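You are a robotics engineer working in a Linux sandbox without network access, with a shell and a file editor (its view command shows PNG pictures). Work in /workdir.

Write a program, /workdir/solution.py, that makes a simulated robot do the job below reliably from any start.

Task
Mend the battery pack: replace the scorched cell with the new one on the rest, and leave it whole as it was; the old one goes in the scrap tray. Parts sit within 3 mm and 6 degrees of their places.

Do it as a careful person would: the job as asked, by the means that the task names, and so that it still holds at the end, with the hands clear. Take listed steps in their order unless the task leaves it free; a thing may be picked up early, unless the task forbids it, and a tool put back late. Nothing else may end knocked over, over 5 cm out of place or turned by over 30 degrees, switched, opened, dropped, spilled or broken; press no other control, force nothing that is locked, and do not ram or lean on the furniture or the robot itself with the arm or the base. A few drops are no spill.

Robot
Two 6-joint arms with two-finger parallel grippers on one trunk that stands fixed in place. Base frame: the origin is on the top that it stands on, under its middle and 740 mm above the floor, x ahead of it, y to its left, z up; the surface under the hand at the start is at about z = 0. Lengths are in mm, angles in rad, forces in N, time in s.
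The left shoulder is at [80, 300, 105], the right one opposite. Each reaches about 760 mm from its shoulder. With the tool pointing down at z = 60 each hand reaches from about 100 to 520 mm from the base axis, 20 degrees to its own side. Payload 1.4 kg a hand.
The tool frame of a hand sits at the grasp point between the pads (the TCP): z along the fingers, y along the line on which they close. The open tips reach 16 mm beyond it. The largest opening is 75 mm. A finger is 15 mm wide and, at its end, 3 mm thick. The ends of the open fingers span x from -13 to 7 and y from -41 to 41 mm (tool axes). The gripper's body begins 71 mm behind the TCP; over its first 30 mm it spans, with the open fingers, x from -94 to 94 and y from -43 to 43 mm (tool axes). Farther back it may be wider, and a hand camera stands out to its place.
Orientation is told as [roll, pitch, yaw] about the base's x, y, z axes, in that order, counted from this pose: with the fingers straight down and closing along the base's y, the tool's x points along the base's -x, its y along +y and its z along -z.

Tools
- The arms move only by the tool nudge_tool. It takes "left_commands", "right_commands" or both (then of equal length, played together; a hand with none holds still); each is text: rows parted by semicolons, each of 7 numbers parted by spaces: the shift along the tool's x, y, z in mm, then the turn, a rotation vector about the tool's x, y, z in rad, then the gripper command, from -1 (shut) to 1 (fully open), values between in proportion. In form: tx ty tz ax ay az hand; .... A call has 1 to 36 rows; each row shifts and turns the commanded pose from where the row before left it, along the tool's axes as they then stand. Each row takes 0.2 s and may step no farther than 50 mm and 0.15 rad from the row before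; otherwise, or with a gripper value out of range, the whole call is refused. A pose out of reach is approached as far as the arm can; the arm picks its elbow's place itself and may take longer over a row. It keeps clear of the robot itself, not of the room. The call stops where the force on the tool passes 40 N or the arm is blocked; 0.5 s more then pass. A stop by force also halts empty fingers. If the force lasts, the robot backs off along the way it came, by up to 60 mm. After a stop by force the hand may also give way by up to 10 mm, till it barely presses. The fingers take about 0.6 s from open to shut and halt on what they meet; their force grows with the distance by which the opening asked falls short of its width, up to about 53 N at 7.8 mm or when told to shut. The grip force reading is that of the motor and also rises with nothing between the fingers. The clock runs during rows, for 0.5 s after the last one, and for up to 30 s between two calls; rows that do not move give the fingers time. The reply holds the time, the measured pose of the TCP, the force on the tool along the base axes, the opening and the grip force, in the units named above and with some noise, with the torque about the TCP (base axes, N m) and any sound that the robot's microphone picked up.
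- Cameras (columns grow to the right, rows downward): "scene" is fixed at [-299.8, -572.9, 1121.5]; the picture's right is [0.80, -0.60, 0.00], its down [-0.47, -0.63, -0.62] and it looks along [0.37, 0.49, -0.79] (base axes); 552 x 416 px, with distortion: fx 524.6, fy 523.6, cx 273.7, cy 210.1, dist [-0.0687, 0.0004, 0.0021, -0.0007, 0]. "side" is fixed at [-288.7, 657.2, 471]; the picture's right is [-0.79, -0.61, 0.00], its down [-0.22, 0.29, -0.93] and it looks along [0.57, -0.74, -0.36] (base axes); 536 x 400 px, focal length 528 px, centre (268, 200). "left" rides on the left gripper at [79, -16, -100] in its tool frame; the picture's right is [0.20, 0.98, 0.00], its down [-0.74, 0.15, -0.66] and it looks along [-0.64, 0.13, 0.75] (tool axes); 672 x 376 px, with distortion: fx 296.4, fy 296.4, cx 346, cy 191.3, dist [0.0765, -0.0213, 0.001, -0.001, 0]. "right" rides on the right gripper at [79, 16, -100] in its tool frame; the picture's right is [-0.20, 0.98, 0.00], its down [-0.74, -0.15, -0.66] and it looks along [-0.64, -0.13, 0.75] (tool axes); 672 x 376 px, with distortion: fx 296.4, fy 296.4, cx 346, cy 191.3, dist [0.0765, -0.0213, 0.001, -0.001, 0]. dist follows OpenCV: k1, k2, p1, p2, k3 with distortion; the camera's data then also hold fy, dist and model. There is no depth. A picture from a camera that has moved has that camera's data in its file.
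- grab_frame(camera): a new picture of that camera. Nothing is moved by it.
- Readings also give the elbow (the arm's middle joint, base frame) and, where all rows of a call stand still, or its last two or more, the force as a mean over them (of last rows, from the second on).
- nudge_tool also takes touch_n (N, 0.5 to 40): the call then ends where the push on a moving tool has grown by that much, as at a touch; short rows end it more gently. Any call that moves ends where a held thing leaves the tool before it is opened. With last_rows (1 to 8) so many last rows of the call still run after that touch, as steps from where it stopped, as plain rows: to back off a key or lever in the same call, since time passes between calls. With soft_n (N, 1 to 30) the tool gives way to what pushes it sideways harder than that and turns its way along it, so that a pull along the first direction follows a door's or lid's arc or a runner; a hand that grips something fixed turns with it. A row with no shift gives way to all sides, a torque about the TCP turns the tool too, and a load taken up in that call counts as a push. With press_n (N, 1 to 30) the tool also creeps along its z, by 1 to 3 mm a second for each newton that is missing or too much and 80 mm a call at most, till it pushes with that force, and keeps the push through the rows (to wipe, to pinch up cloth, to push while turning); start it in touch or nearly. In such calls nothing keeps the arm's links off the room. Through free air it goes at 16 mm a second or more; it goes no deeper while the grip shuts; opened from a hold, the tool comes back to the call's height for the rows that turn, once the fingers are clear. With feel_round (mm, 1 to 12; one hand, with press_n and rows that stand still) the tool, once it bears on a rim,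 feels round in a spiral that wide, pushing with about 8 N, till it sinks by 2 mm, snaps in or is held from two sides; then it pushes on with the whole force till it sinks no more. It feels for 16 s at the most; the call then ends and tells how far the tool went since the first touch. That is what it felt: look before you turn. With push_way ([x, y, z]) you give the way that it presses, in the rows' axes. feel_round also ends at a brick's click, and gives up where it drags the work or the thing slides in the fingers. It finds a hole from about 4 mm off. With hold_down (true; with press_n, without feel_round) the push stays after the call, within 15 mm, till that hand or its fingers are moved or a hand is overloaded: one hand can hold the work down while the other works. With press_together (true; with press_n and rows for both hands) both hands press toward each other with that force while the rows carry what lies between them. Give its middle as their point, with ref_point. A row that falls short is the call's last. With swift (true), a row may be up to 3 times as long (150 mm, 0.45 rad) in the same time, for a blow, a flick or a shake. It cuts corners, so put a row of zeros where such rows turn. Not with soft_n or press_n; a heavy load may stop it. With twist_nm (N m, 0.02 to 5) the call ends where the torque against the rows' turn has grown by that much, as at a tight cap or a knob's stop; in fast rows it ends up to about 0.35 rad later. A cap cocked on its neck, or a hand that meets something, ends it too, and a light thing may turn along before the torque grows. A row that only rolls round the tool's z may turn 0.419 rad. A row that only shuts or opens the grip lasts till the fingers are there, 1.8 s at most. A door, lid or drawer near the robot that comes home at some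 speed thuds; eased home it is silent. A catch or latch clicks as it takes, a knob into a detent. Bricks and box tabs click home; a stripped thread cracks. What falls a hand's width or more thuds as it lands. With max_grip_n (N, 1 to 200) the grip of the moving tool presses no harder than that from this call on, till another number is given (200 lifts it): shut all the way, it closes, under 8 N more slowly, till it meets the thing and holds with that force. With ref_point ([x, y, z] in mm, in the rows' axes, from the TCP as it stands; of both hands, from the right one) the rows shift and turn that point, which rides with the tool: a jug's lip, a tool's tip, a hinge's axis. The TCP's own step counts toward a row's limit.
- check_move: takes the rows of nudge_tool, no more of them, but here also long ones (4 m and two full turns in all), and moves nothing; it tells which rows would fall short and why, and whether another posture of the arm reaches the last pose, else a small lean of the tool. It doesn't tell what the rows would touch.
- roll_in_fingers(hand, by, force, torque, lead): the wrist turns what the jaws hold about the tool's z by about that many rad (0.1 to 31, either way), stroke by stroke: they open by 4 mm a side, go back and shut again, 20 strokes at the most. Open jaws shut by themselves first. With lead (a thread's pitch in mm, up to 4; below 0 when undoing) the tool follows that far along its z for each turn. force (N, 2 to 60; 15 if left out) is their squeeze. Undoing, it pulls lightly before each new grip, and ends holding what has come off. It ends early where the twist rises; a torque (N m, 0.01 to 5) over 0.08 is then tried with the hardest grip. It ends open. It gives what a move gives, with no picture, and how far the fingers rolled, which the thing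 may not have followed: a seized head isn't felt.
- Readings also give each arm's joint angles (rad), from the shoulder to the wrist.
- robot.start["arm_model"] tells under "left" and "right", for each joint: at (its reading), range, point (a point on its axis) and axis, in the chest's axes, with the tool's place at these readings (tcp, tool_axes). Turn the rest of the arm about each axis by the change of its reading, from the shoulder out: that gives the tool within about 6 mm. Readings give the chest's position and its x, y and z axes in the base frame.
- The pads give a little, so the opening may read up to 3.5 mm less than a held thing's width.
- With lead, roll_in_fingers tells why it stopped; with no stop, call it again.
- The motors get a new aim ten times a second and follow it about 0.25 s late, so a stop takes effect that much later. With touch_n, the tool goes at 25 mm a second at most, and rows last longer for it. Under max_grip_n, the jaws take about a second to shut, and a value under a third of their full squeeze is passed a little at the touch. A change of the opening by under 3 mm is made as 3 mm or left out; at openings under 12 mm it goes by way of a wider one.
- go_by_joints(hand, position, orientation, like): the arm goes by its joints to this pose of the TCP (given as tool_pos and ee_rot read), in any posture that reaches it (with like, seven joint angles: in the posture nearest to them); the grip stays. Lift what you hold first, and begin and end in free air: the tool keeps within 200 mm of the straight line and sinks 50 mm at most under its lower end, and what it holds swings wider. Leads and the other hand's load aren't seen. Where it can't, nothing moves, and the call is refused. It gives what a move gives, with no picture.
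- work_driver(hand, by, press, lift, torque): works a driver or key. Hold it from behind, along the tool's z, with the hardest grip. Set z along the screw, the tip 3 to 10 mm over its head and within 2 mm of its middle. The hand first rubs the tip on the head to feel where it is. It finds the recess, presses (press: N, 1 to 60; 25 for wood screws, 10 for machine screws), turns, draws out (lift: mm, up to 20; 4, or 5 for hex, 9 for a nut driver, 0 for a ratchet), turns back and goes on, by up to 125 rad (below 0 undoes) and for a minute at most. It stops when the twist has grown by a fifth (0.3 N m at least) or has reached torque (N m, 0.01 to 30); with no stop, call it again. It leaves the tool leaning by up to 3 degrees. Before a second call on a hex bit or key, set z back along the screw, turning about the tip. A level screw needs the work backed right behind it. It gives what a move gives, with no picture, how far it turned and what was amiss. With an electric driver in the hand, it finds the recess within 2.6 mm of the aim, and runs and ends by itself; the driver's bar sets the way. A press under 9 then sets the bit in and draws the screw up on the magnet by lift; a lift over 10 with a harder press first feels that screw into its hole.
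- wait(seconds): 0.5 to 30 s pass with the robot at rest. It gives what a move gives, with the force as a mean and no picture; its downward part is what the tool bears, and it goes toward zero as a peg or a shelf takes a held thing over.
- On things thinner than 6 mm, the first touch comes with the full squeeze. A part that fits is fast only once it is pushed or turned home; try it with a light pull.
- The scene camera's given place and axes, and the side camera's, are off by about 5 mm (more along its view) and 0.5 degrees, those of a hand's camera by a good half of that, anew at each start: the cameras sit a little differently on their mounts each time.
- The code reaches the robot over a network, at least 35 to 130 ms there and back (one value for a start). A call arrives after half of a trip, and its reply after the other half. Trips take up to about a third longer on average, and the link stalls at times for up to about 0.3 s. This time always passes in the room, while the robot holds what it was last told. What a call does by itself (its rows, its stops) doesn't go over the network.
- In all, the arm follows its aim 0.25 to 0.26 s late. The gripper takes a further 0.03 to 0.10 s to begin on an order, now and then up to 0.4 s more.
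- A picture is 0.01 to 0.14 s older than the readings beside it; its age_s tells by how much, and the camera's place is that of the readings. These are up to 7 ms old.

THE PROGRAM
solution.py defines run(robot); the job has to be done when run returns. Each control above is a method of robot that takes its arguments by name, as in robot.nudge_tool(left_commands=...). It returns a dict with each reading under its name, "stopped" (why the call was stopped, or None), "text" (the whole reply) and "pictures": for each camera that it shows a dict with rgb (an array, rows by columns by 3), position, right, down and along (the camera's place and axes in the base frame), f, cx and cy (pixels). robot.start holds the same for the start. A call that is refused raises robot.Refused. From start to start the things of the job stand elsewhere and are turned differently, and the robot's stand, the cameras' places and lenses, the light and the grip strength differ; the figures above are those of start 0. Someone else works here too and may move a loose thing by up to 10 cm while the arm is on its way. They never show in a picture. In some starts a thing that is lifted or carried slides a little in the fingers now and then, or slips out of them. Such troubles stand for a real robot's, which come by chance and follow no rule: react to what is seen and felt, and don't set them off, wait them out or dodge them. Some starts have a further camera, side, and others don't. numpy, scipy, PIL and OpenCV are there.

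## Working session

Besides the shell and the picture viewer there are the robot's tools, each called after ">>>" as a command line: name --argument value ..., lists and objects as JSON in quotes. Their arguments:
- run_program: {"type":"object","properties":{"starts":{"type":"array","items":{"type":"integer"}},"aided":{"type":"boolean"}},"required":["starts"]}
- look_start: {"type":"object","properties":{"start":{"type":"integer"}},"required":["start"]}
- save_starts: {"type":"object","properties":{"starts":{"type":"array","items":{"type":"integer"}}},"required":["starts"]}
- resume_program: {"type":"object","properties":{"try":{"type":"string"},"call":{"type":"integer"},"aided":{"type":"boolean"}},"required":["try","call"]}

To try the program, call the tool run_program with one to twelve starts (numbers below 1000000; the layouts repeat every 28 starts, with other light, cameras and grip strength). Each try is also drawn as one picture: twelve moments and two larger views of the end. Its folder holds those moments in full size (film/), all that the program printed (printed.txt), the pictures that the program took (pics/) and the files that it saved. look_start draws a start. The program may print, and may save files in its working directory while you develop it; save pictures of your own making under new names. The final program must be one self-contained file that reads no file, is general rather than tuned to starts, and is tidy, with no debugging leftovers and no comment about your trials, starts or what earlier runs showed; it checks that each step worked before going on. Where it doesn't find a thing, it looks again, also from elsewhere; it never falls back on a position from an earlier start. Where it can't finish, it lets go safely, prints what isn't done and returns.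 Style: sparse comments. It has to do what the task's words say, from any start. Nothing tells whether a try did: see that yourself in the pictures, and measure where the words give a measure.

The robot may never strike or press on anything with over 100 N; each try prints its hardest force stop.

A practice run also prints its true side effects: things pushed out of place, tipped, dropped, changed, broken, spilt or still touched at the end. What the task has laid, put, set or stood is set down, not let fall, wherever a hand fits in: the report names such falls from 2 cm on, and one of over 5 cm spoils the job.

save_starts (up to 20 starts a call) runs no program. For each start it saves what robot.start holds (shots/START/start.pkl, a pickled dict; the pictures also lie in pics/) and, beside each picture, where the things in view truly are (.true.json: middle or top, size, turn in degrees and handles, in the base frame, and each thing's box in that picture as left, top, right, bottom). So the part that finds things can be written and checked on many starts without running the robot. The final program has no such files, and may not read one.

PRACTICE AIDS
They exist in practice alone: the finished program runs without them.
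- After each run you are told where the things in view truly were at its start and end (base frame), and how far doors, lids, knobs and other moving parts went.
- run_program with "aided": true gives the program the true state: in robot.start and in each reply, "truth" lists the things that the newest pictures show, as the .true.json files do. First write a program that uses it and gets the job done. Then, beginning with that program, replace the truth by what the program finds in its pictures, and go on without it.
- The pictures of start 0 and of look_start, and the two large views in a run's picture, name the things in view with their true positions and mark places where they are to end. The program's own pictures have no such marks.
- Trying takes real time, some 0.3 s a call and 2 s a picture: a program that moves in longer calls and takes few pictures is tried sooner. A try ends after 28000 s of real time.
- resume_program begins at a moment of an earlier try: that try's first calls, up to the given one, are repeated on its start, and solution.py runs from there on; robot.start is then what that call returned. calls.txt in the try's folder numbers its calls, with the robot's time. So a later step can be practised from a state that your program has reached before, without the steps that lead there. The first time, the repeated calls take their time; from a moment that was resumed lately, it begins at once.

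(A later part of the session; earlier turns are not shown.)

```bash
cd /workdir; python3 -c "
import cv2,numpy as np,pickle
for g in range(2):
    ims=[]
    for s in range(8+g*10,8+g*10+10):
        d=pickle.load(open(f'/workdir/shots/{s}/start.pkl','rb'))
        im=d['pictures']['scene']['rgb'][:,:,::-1].copy()
        cv2.putText(im,str(s),(10,30),0,1,(0,0,255),2)
        ims.append(im)
    ims+= [ims[0]*0]*2
    cv2.imwrite(f'/workdir/v/sd{g}.png',np.vstack([np.hstack(ims[i*4:i*4+4]) for i in range(3)]))
"
```

```text
(no output)
```

View /workdir/v/sd0.png

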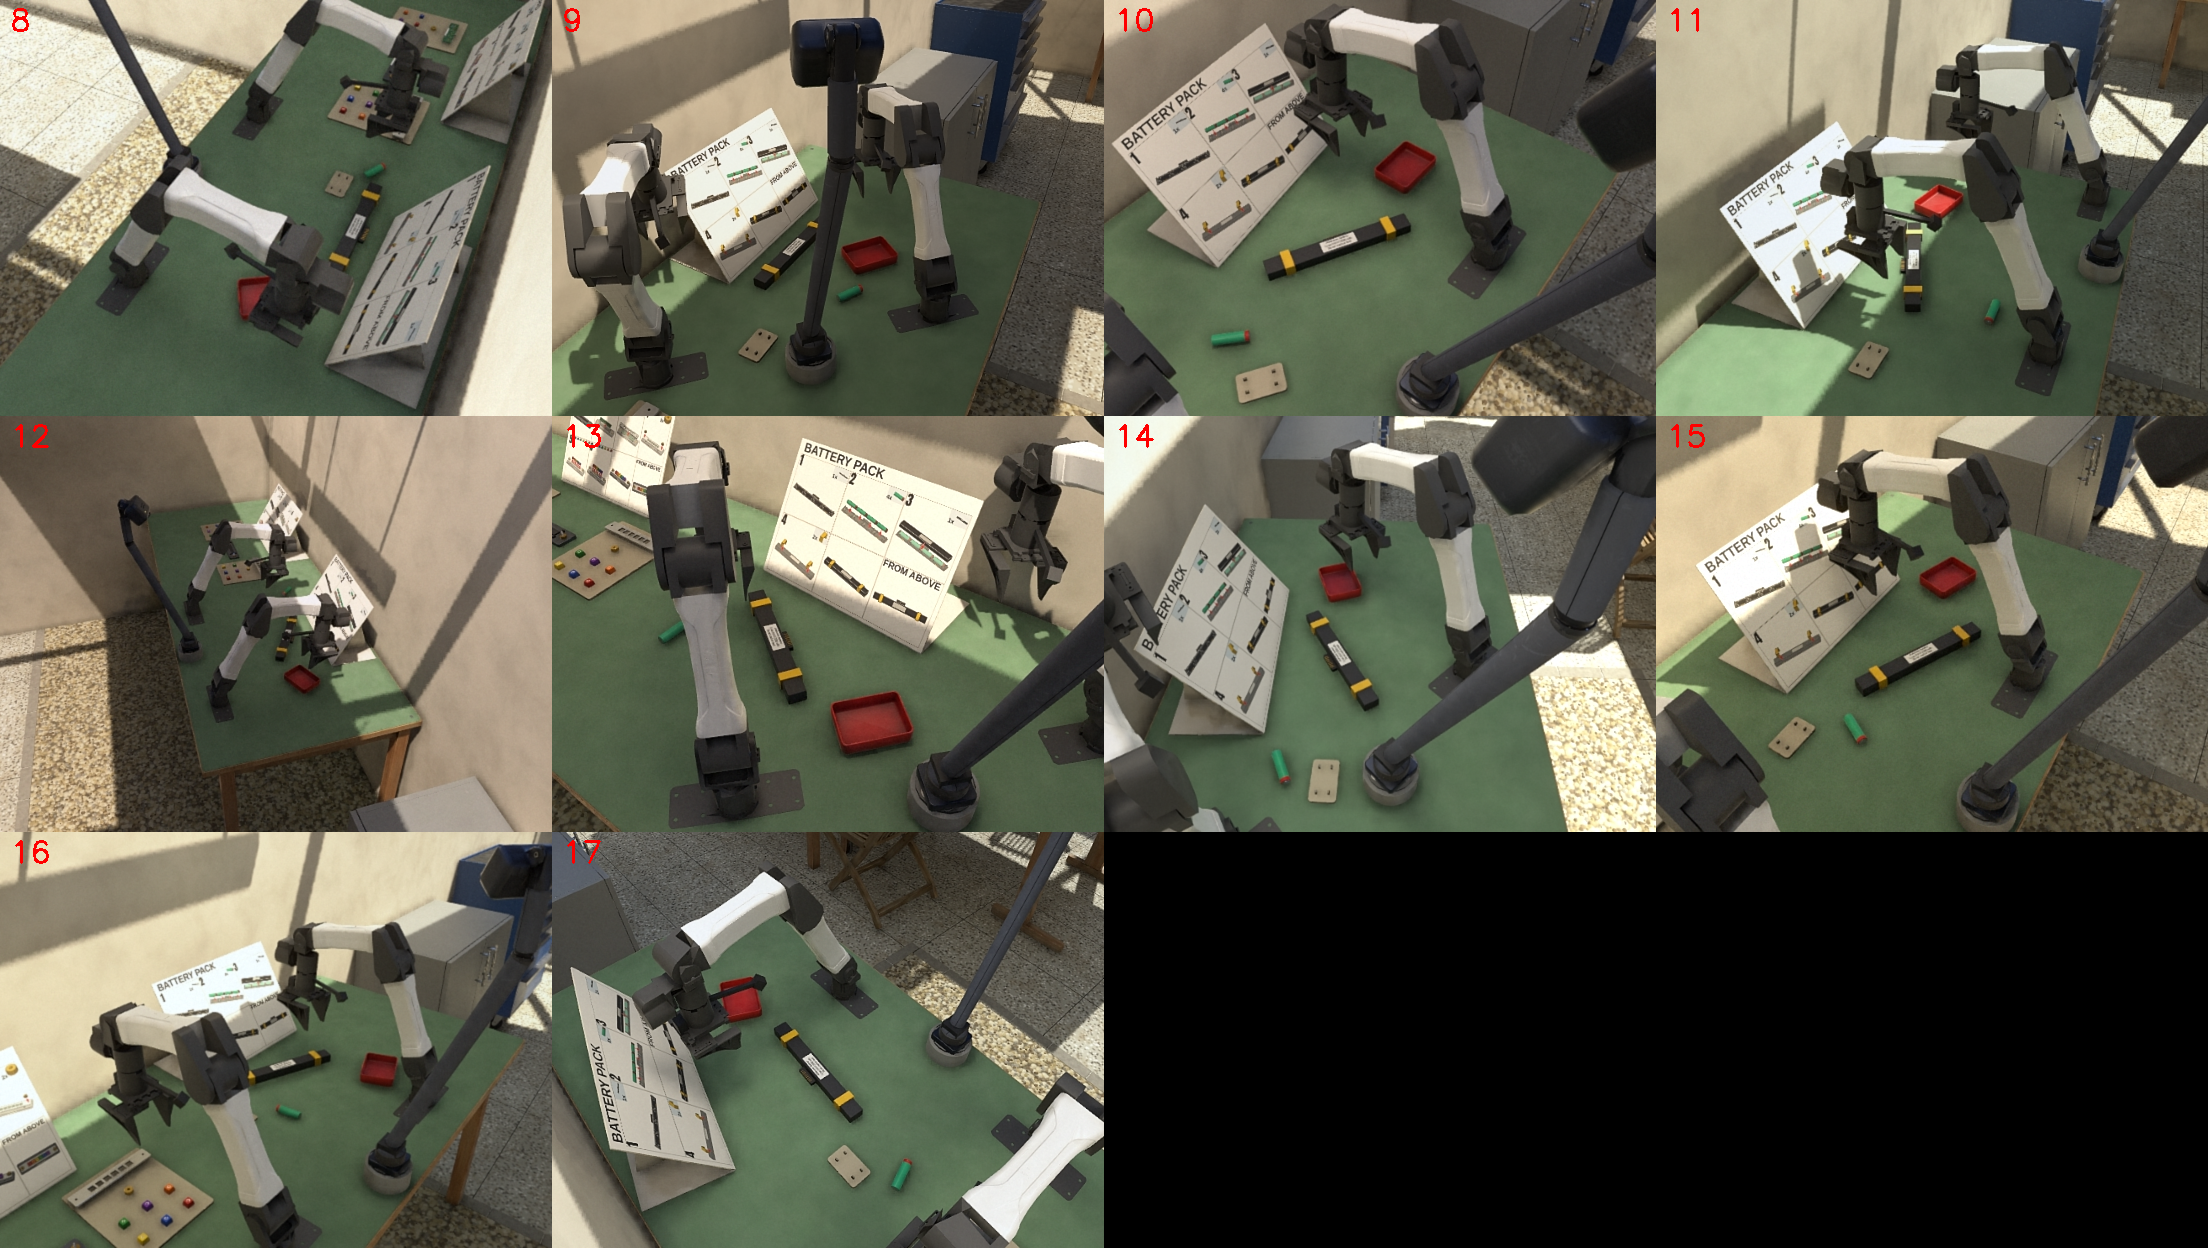

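View /workdir/v/sd1.png

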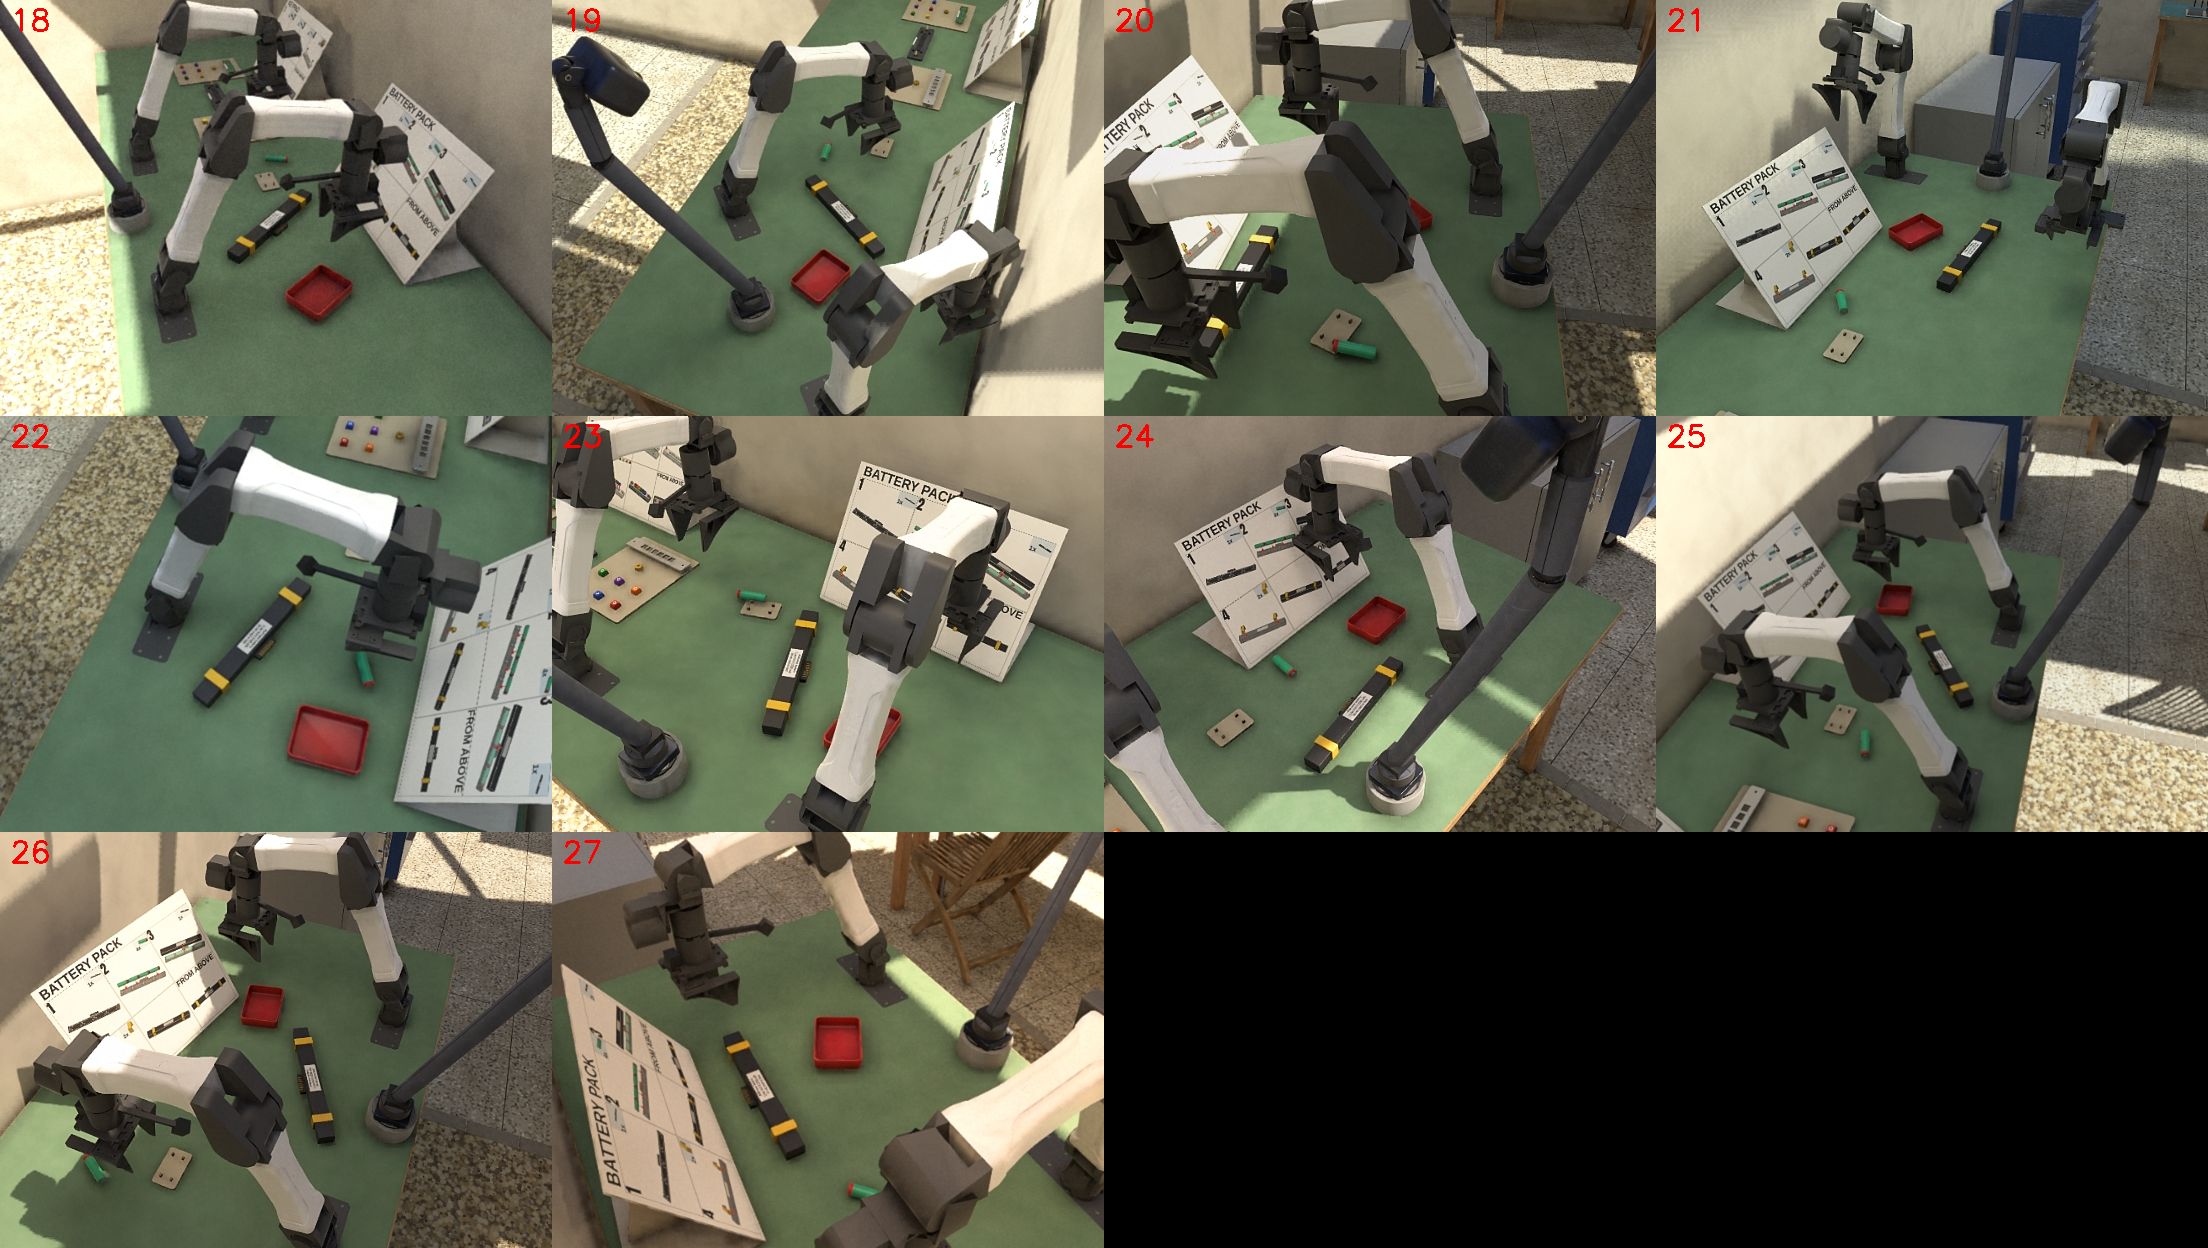

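```bash
cd /workdir; python3 -c "
import cv2,numpy as np,pickle
for s in range(28):
    d=pickle.load(open(f'/workdir/shots/{s}/start.pkl','rb'))
    print(s,d['left_tool_pos'],d['left_ee_rot'],d['right_tool_pos'],d['right_ee_rot'],d['chest position'],np.round(d['pictures']['side']['position']),d['pictures']['side']['rgb'].shape, d['pictures']['left']['f'], d['pictures']['left']['cx'])
d=pickle.load(open(f'/workdir/shots/3/start.pkl','rb'))
im=d['pictures']['scene']['rgb'][:,:,::-1]
cv2.imwrite('v/a.png',cv2.resize(im[0:350,20:300],None,fx=4,fy=4,interpolation=cv2.INTER_CUBIC))
"
```

```text
0 [398.7, 292.9, 116.2] [-0.017, 0.002, 0.008] [400.6, -293.0, 122.8] [0.021, 0.003, -0.009] [0.2, 0.2, 105.0] [-289.  657.  471.] (400, 536, 3) 296.4 346.0
1 [399.1, 292.0, 119.3] [-0.019, 0.002, 0.007] [398.5, -291.7, 125.7] [0.023, 0.005, -0.005] [-0.0, 0.1, 105.1] [-434.  582.  306.] (400, 536, 3) 296.4 346.0
2 [397.8, 292.2, 114.4] [-0.022, 0.004, 0.005] [399.6, -293.6, 121.7] [0.015, 0.007, -0.005] [-0.1, -0.1, 105.0] [  46. -830.  506.] (400, 536, 3) 296.4 346.0
3 [301.9, 241.9, 179.7] [-0.143, -0.492, 0.023] [399.6, -292.5, 128.0] [0.021, -0.008, -0.005] [-0.0, 0.0, 105.0] [-553.   -6.  312.] (400, 536, 3) 296.4 346.0
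4 [399.5, 292.7, 116.5] [-0.019, 0.0, 0.007] [399.4, -292.9, 122.5] [0.016, 0.009, -0.009] [0.1, 0.0, 105.1] [ -223. -1124.   551.] (400, 536, 3) 296.4 346.0
5 [400.3, 292.0, 110.4] [-0.019, -0.005, 0.011] [299.2, -239.4, 125.4] [0.019, 0.005, 0.017] [-0.0, -0.0, 105.1] [-1597.  -503.   697.] (400, 536, 3) 296.4 346.0
6 [398.2, 292.8, 116.7] [-0.021, 0.001, 0.007] [399.9, -293.7, 122.8] [0.016, 0.003, -0.009] [-0.0, -0.1, 105.0] [-226.  960.  567.] (400, 536, 3) 296.4 346.0
7 [399.4, 292.5, 119.3] [-0.017, -0.004, 0.005] [300.9, -241.1, 126.3] [0.018, -0.003, 0.012] [-0.0, -0.0, 105.3] [-1212.   -21.   638.] (400, 536, 3) 296.4 346.0
8 [399.1, 292.8, 115.1] [-0.017, 0.0, 0.009] [399.4, -292.8, 122.6] [0.019, 0.009, -0.011] [-0.1, -0.1, 105.0] [ 49. 734. 308.] (400, 536, 3) 296.4 346.0
9 [302.6, 240.8, 181.5] [-0.156, -0.501, 0.028] [400.9, -292.5, 122.5] [0.021, 0.003, -0.01] [-0.1, 0.2, 104.9] [ 272. -912.  420.] (400, 536, 3) 296.4 346.0
10 [399.2, 292.0, 114.9] [-0.02, 0.0, 0.007] [400.4, -293.6, 122.3] [0.016, 0.003, -0.007] [-0.0, 0.1, 105.0] [ -29. -863.  341.] (400, 536, 3) 296.4 346.0
11 [398.6, 292.5, 115.4] [-0.017, 0.0, 0.009] [399.8, -292.8, 122.6] [0.018, 0.007, -0.009] [0.1, 0.0, 105.2] [ -94.  137. 1317.] (400, 536, 3) 296.4 346.0
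12 [399.3, 291.3, 110.9] [-0.021, 0.002, 0.007] [400.3, -292.5, 121.3] [0.023, 0.007, -0.009] [0.0, 0.1, 105.0] [  90.   29. 1028.] (400, 536, 3) 296.4 346.0
13 [398.4, 293.0, 118.2] [-0.017, 0.003, 0.009] [301.3, -239.7, 124.8] [0.019, 0.0, 0.014] [-0.0, 0.0, 105.0] [-238. -443.  446.] (400, 536, 3) 296.4 346.0
14 [303.4, 241.4, 290.8] [-0.145, -0.48, 0.026] [399.5, -292.9, 123.2] [0.019, 0.005, -0.011] [-0.1, -0.0, 105.0] [  618. -1240.   423.] (400, 536, 3) 296.4 346.0
15 [399.7, 292.9, 115.1] [-0.019, -0.003, 0.01] [401.1, -293.7, 122.1] [0.016, 0.002, -0.011] [-0.1, 0.1, 105.2] [ -157. -1292.   460.] (400, 536, 3) 296.4 346.0
16 [398.8, 292.3, 115.8] [-0.017, 0.0, 0.007] [400.9, -292.2, 122.9] [0.019, 0.0, -0.004] [0.1, 0.2, 105.0] [  5. 753. 331.] (400, 536, 3) 296.4 346.0
17 [400.3, 292.3, 115.1] [-0.019, -0.005, 0.01] [400.3, -293.2, 122.5] [0.017, 0.002, 0.01] [0.3, -0.1, 105.1] [-161.  590.  499.] (400, 536, 3) 296.4 346.0
18 [399.1, 291.9, 115.6] [-0.021, -0.002, 0.009] [399.2, -293.1, 121.8] [0.014, 0.009, -0.007] [-0.0, 0.1, 105.0] [ -419. -1421.   647.] (400, 536, 3) 296.4 346.0
19 [399.3, 292.5, 118.8] [-0.019, -0.002, 0.007] [299.6, -240.1, 125.0] [0.016, 0.005, 0.016] [0.0, 0.1, 104.9] [407. 980. 380.] (400, 536, 3) 296.4 346.0
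20 [400.3, 291.9, 115.5] [-0.021, -0.003, 0.007] [399.0, -292.5, 122.7] [0.017, 0.009, -0.009] [-0.1, -0.1, 105.1] [  36. -760.  463.] (400, 536, 3) 296.4 346.0
21 [400.1, 292.4, 132.2] [-0.021, -0.002, 0.005] [309.9, -293.1, 294.3] [0.028, -0.513, -0.009] [0.0, -0.1, 105.0] [1634.  982.  502.] (400, 536, 3) 296.4 346.0
22 [398.4, 292.9, 116.2] [-0.016, 0.001, 0.01] [398.4, -293.2, 123.1] [0.017, 0.011, -0.009] [-0.1, 0.0, 105.1] [  -46. -1293.   452.] (400, 536, 3) 296.4 346.0
23 [399.1, 292.2, 111.1] [-0.021, 0.0, 0.005] [400.5, -292.8, 123.2] [0.017, 0.0, -0.007] [-0.1, -0.1, 105.1] [ -126. -1111.   566.] (400, 536, 3) 296.4 346.0
24 [398.1, 291.9, 115.3] [-0.019, 0.003, 0.005] [399.9, -292.2, 122.4] [0.021, 0.005, -0.007] [-0.0, -0.1, 104.9] [ 194.  108. 1060.] (400, 536, 3) 296.4 346.0
25 [399.7, 292.3, 114.8] [-0.018, -0.003, 0.006] [399.5, -294.0, 122.5] [0.014, 0.007, -0.01] [0.1, -0.0, 105.1] [ 293. -821.  478.] (400, 536, 3) 296.4 346.0
26 [399.3, 291.4, 115.4] [-0.023, -0.002, 0.007] [398.8, -292.9, 122.6] [0.016, 0.011, -0.007] [-0.0, 0.2, 105.1] [-546. -429.  461.] (400, 536, 3) 296.4 346.0
27 [399.5, 292.6, 115.3] [-0.015, -0.002, 0.005] [399.6, -293.2, 122.2] [0.015, 0.009, -0.008] [-0.1, 0.0, 104.9] [-445.  807.  610.] (400, 536, 3) 296.4 346.0
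```

View /workdir/v/a.png

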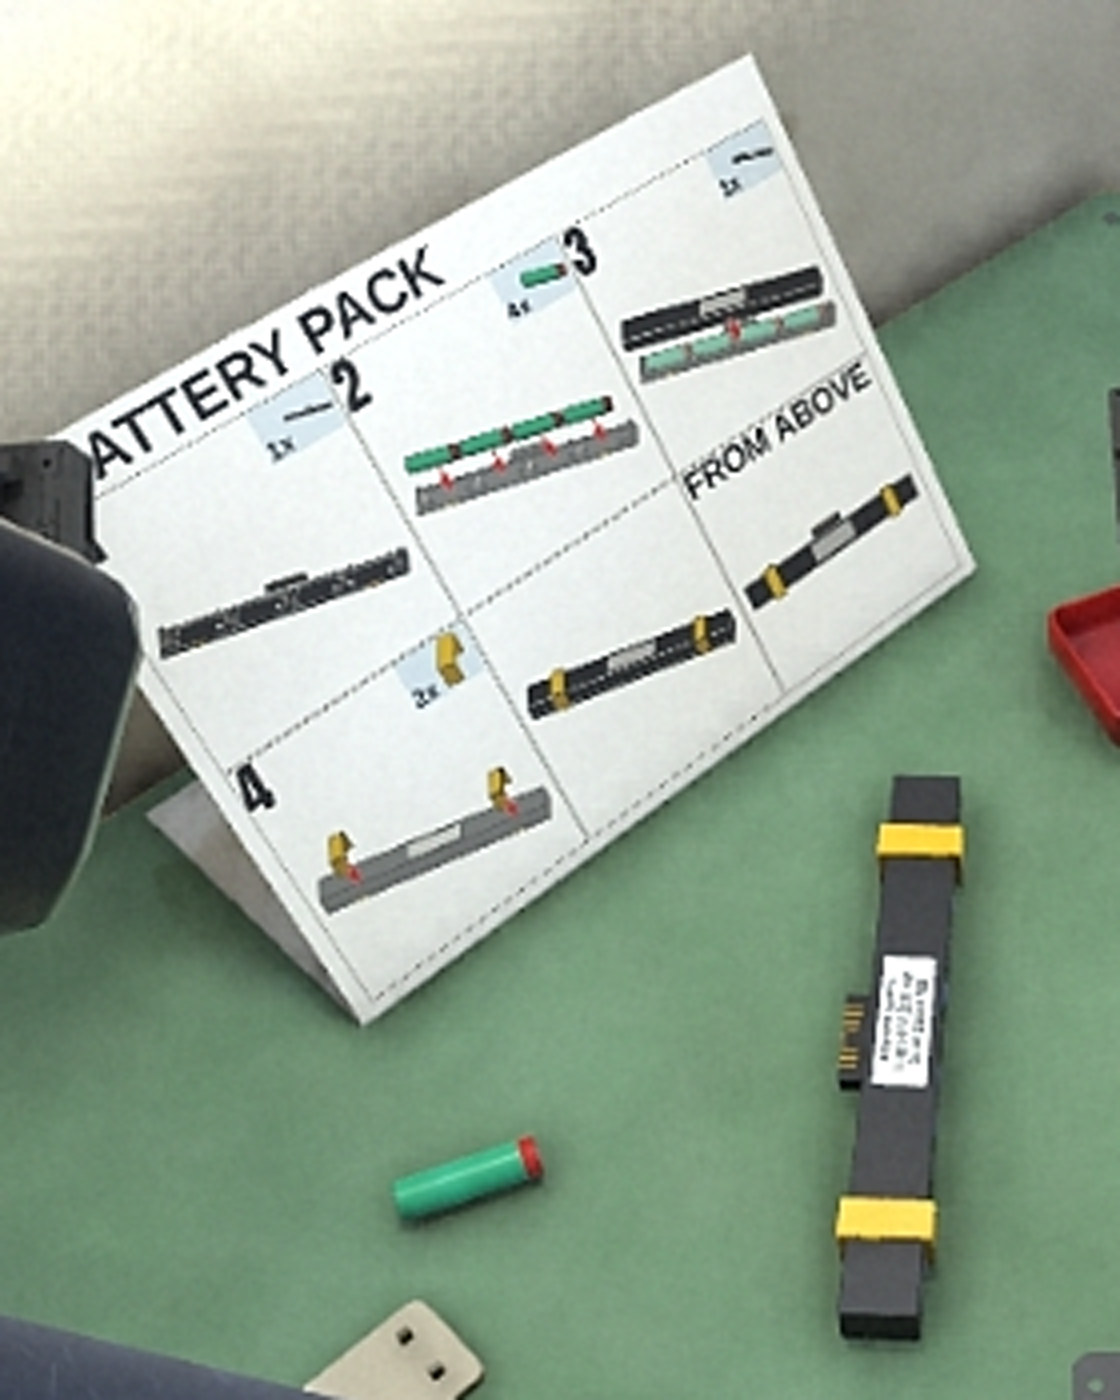

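```bash
cd /workdir; mkdir -p dev; cat > dev/lib0.py <<'EOF'
import numpy as np, cv2, pickle, time
from scipy.spatial.transform import Rotation as Rot
R0=np.diag([-1.,1.,-1.])
def rpy2R(r): return Rot.from_euler('xyz',r).as_matrix()@R0
def R2rpy(R): return Rot.from_matrix(R@R0.T).as_euler('xyz')
def pose(r,h): return np.array(r[h+'_tool_pos'],float), rpy2R(r[h+'_ee_rot'])
def rows_to(p,R,p1,R1,g,step=40,astep=0.12,n=None):
    rv=Rot.from_matrix(R.T@R1).as_rotvec()
    if n is None: n=max(1,int(np.ceil(max(np.linalg.norm(p1-p)/step,np.linalg.norm(rv)/astep))))
    out=[];Rc=R
    for i in range(n):
        out.append(list(Rc.T@(p1-p)/n)+list(rv/n)+[g])
        Rc=Rc@Rot.from_rotvec(rv/n).as_matrix()
    return out
def txt(rows): return '; '.join(' '.join('%.4f'%v for v in r) for r in rows)
EOF
cat dev/lib0.py > solution.py; cat >> solution.py <<'EOF'
def run(robot):
    r=robot.start
    log=[r]
    def show(r,tag=''):
        log.append(r)
        print(tag,r['t'],r['stopped'],list(r.get('pictures',{})),r['right_tool_pos'],r['right_ee_rot'],r['right_force'],r['right_gripper_width'],r['right_grasp_force'])
    print([k for k in dir(robot) if not k.startswith('_')])
    for i in range(2):
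        r=robot.nudge_tool(right_commands='0 0 0 0 0 0 1');show(r,'still')
    print(r['text'])
    for i in range(6):
        r=robot.nudge_tool(right_commands='1 0 0 0 0 0 1');show(r,'x+1')
    for i in range(6):
        r=robot.nudge_tool(right_commands='0 0 -2 0 0 0 1');show(r,'up2')
    p,R=pose(r,'right')
    for tp,tr in [((330,-200,150),(0,0,0)),((250,-128,110),(0,0,-0.05)),((300,-130,70),(0,0,-0.05)),((210,-130,70),(0,0,-0.05)),((250,-128,90),(0,0,1.52)),((354,-128,60),(0,0,1.52)),((354,-134,60),(0,0,-0.05))]:
        p1=np.array(tp,float);R1=rpy2R(tr)
        c=robot.check_move(right_commands=txt(rows_to(p,R,p1,R1,1)));print(c['text'])
        r=robot.nudge_tool(right_commands=txt(rows_to(p,R,p1,R1,1)));show(r,str(tp))
        p,R=p1,R1
        r=robot.grab_frame(camera='right');log.append(r);print(r.keys())
    pickle.dump(log,open('log.pkl','wb'))
EOF
```

```text
(no output)
```

>>> run_program --starts '[3]' --aided true

```text
start 3: the program ran to its end; ended at 27 s after 35 calls; force stops 0; side effects: none; picture: runs/003_start3/film.png
truly, at the start (base frame, mm): battery shell middle [251.0, -122.0, 8.0], turned -3.0 degrees; cell middle [179.0, 66.0, 9.0], turned -69.0 degrees; battery lid middle [250.0, -128.0, 15.0], turned -3.0 degrees; lid clip middle [146.0, -122.0, 15.0], turned -3.0 degrees; lid clip middle [354.0, -134.0, 15.0], turned -3.0 degrees; scrap tray top [494.0, -271.0, 4.0], turned -65.0 degrees; scrap tray middle [494.0, -271.0, 14.0], turned -65.0 degrees; leaflet middle [483.0, 53.0, 133.0], turned -44.0 degrees; rest middle [78.0, 92.0, 7.0], turned -45.0 degrees
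truly, at the end (base frame, mm): battery shell middle [251.0, -122.0, 8.0], turned -3.0 degrees; cell middle [179.0, 66.0, 9.0], turned -69.0 degrees; battery lid middle [250.0, -128.0, 15.0], turned -3.0 degrees; lid clip middle [146.0, -122.0, 15.0], turned -3.0 degrees; lid clip middle [354.0, -134.0, 15.0], turned -3.0 degrees; scrap tray middle [494.0, -271.0, 14.0], turned -65.0 degrees; leaflet middle [483.0, 53.0, 133.0], turned -44.0 degrees; rest middle [78.0, 92.0, 7.0], turned -45.0 degrees
turn about the tool's z of: [2.094, -2.094]
chest position: [-0.0, 0.0, 105.0]
chest axes: [[1.0, 0.0, 0.0], [0.0, 1.0, 0.0], [0.0, 0.0, 1.0]]
x+1 2.5 None [] [399.7, -292.0, 128.1] [0.023, -0.011, -0.005] [2.0, -0.2, 1.5] 75.0 0.1
x+1 3.3 None [] [399.8, -292.4, 128.2] [0.023, -0.011, -0.005] [2.8, 1.7, 1.6] 75.0 0.1
x+1 4.2 None [] [399.8, -292.1, 128.2] [0.023, -0.011, -0.005] [3.5, -0.2, 2.3] 75.0 0.1
x+1 5.0 None [] [398.2, -291.7, 126.9] [0.023, -0.003, -0.005] [4.7, 0.1, 1.8] 75.0 0.0
x+1 5.8 None [] [395.6, -292.1, 124.3] [0.023, 0.009, -0.005] [5.5, -0.4, 2.5] 75.0 0.0
x+1 6.7 None [] [394.5, -292.1, 123.5] [0.023, 0.012, -0.005] [5.5, -0.9, 3.1] 75.0 0.0
up2 7.5 None [] [394.1, -292.1, 123.5] [0.023, 0.014, -0.005] [4.0, -0.6, 0.8] 75.0 0.0
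up2 8.3 None [] [394.0, -291.9, 123.8] [0.023, 0.014, -0.005] [0.5, -0.3, -0.9] 75.0 0.1
up2 9.3 None [] [393.8, -291.9, 124.0] [0.021, 0.016, -0.005] [-0.2, 0.1, -1.4] 75.0 0.1
up2 10.1 None [] [393.8, -292.4, 124.1] [0.021, 0.014, -0.005] [0.9, -0.1, -2.9] 75.0 0.1
up2 11.0 None [] [394.1, -292.1, 125.2] [0.023, 0.014, -0.005] [-2.1, -0.2, -2.6] 75.0 0.1
up2 11.8 None [] [394.1, -292.2, 127.9] [0.022, 0.01, -0.005] [-2.4, -0.9, -2.2] 75.0 0.0
every row is in reach
(330, -200, 150) 13.2 None [] [333.6, -197.4, 155.7] [0.024, -0.007, 0.028] [4.8, 0.6, 2.2] 75.0 0.0
dict_keys(['stopped', 'text', 'taken', 'truth', 'pictures'])
every row is in reach
(250, -128, 110) 14.7 None [] [245.5, -130.2, 114.9] [-0.012, 0.033, -0.018] [3.9, 3.0, 1.6] 75.0 0.0
dict_keys(['stopped', 'text', 'taken', 'truth', 'pictures'])
every row is in reach
(300, -130, 70) 16.0 None [] [283.1, -131.0, 75.3] [-0.01, 0.03, -0.059] [-4.2, -1.7, -1.1] 75.0 0.1
dict_keys(['stopped', 'text', 'taken', 'truth', 'pictures'])
every row is in reach
(210, -130, 70) 17.5 None [] [207.0, -128.2, 80.1] [-0.002, 0.012, -0.035] [2.0, 2.0, 1.7] 75.0 0.1
dict_keys(['stopped', 'text', 'taken', 'truth', 'pictures'])
every row is in reach
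(250, -128, 90) 21.3 None [] [246.8, -127.1, 95.9] [-0.012, -0.021, 1.475] [-1.9, -3.0, -2.2] 75.0 0.0
dict_keys(['stopped', 'text', 'taken', 'truth', 'pictures'])
every row is in reach
(354, -128, 60) 22.8 None [] [343.7, -129.8, 69.9] [-0.004, -0.003, 1.498] [-3.8, -1.9, -1.5] 75.0 0.1
dict_keys(['stopped', 'text', 'taken', 'truth', 'pictures'])
every row is in reach
(354, -134, 60) 26.5 None [] [358.4, -130.5, 72.7] [0.014, -0.033, -0.01] [1.4, 0.2, 1.1] 75.0 0.1
dict_keys(['stopped', 'text', 'taken', 'truth', 'pictures'])
```

```bash
cd /workdir; ls -R runs/003_start3 | head -60; head -c 2500 runs/003_start3/printed.txt; cat runs/003_start3/calls.txt | head -20; python3 -c "
import cv2,glob,numpy as np
f=sorted(glob.glob('runs/003_start3/pics/*right.png'))[-7:]
print(f)
ims=[cv2.imread(x) for x in f]; ims+=[ims[0]*0]*(9-len(ims))
cv2.imwrite('v/a.png',np.vstack([np.hstack(ims[i*3:i*3+3]) for i in range(3)]))
"
```

```text
runs/003_start3:
calls.txt
film
film.png
log.pkl
pics
printed.txt
solution.py

runs/003_start3/film:
00_0s.png
01_6s.png
02_6s.png
03_11s.png
04_11s.png
05_16s.png
06_16s.png
07_21s.png
08_21s.png
09_26s.png
10_26s.png
11_27s.png

runs/003_start3/pics:
000_left.json
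000_left.png
000_right.json
000_right.png
000_scene.json
000_scene.png
000_side.json
000_side.png
019_right.json
019_right.png
022_right.json
022_right.png
026_right.json
026_right.png
029_right.json
029_right.png
033_right.json
033_right.png
036_right.json
036_right.png
040_right.json
040_right.png
['Refused', 'start']
still 0.8 None [] [399.6, -292.2, 128.0] [0.023, -0.009, -0.005] [-0.1, 0.6, 1.1] 75.0 0.0
still 1.7 None [] [399.6, -292.2, 128.0] [0.023, -0.009, -0.005] [0.2, -0.5, 0.4] 75.0 0.1
t: 1.7
left_tool_pos: [302.0, 242.0, 179.7]
left_ee_rot: [-0.145, -0.492, 0.023]
left_force: [0.3, 0.6, 0.4]
left_mean force: [0.03, -0.1, 0.18]
left_wrist_torque: [0.04, -0.04, 0.02]
left_gripper_width: 75.0
left_grasp_force: 0.1
left_joint angles: [0.171, -0.372, 0.0, 1.948, 1.058, 1.52, 0.171]
left_elbow: [-15.0, 313.0, 351.1]
right_tool_pos: [399.6, -292.2, 128.0]
right_ee_rot: [0.023, -0.009, -0.005]
right_force: [0.2, -0.5, 0.4]
right_mean force: [0.2, -0.21, -0.01]
right_wrist_torque: [-0.01, 0.02, 0.01]
right_gripper_width: 75.0
right_grasp_force: 0.1
right_joint angles: [0.01, 0.431, 0.0, 1.286, 1.415, 1.548, 0.016]
right_elbow: [190.1, -299.1, 344.9]
right joints allow a turn about the tool's z of: [2.094, -2.094]
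chest position: [-0.0, 0.0, 105.0]
chest axes: [[1.0, 0.0, 0.0], [0.0, 1.0, 0.0], [0.0, 0.0, 1.0]]
x+1 2.5 None [] [399.7, -292.0, 128.1] [0.023, -0.011, -0.005] [2.0, -0.2, 1.5] 75.0 0.1
x+1 3.3 None [] [399.8, -292.4, 128.2] [0.023, -0.011, -0.005] [2.8, 1.7, 1.6] 75.0 0.1
x+1 4.2 None [] [399.8, -292.1, 128.2] [0.023, -0.011, -0.005] [3.5, -0.2, 2.3] 75.0 0.1
x+1 5.0 None [] [398.2, -291.7, 126.9] [0.023, -0.003, -0.005] [4.7, 0.1, 1.8] 75.0 0.0
x+1 5.8 None [] [395.6, -292.1, 124.3] [0.023, 0.009, -0.005] [5.5, -0.4, 2.5] 75.0 0.0
x+1 6.7 None [] [394.5, -292.1, 123.5] [0.023, 0.012, -0.005] [5.5, -0.9, 3.1] 75.0 0.0
up2 7.5 None [] [394.1, -292.1, 123.5] [0.023, 0.014, -0.005] [4.0, -0.6, 0.8] 75.0 0.0
up2 8.3 None [] [394.0, -291.9, 123.8] [0.023, 0.014, -0.005] [0.5, -0.3, -0.9] 75.0 0.1
up2 9.3 None [] [393.8, -291.9, 124.0] [0.021, 0.016, -0.005] [-0.2, 0.1, -1.4] 75.0 0.1
up2 10.1 None [] [393.8, -292.4, 124.1] [0.021, 0.014, -0.005] [0.9, -0.1, -2.9] 75.0 0.1
up2 11.0 None [] [394.1, -292.1, 125.2] [0.023, 0.014, -0.005] [-2.1, -0.2, -2.6] 75.0 0.1
up2 11.8 None [] [394.1, -292.2, 127.9] [0.022, 0.01, -0.005] [-2.4, -0.9, -2.2] 75.0 0.0
every row is in reach
(330, -200, 150) 13.2 None [] [333.6, -197.4, 155.7] [0.024, -0.007, 0.028] [4.8, 0.6, 2.2] 75.0 0.0
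dict_keys(['stopped', 'text', 'taken', 'truth', 'pictures'])
every row is in reach
(250, -128, 110) 14.7 None [] [245.5, -130.2, 114.9] [-0.012, 0.033, -0.018] [3.9, 3.0, 1.6] 75.0 0.0
dict_keys(['stopped', 'text', 'taken', 'truth', 'pictures'])
every row is in reach
(300, 1 0.8 s nudge_tool
2 1.7 s nudge_tool
3 2.5 s nudge_tool
4 3.3 s nudge_tool
5 4.2 s nudge_tool
6 5.0 s nudge_tool
7 5.8 s nudge_tool
8 6.7 s nudge_tool
9 7.5 s nudge_tool
10 8.3 s nudge_tool
11 9.3 s nudge_tool
12 10.1 s nudge_tool
13 11.0 s nudge_tool
14 11.8 s nudge_tool
15 11.9 s check_move
16 13.2 s nudge_tool
17 13.3 s grab_frame
18 13.5 s check_move
19 14.7 s nudge_tool
20 14.8 s grab_frame
['runs/003_start3/pics/019_right.png', 'runs/003_start3/pics/022_right.png', 'runs/003_start3/pics/026_right.png', 'runs/003_start3/pics/029_right.png', 'runs/003_start3/pics/033_right.png', 'runs/003_start3/pics/036_right.png', 'runs/003_start3/pics/040_right.png']
```

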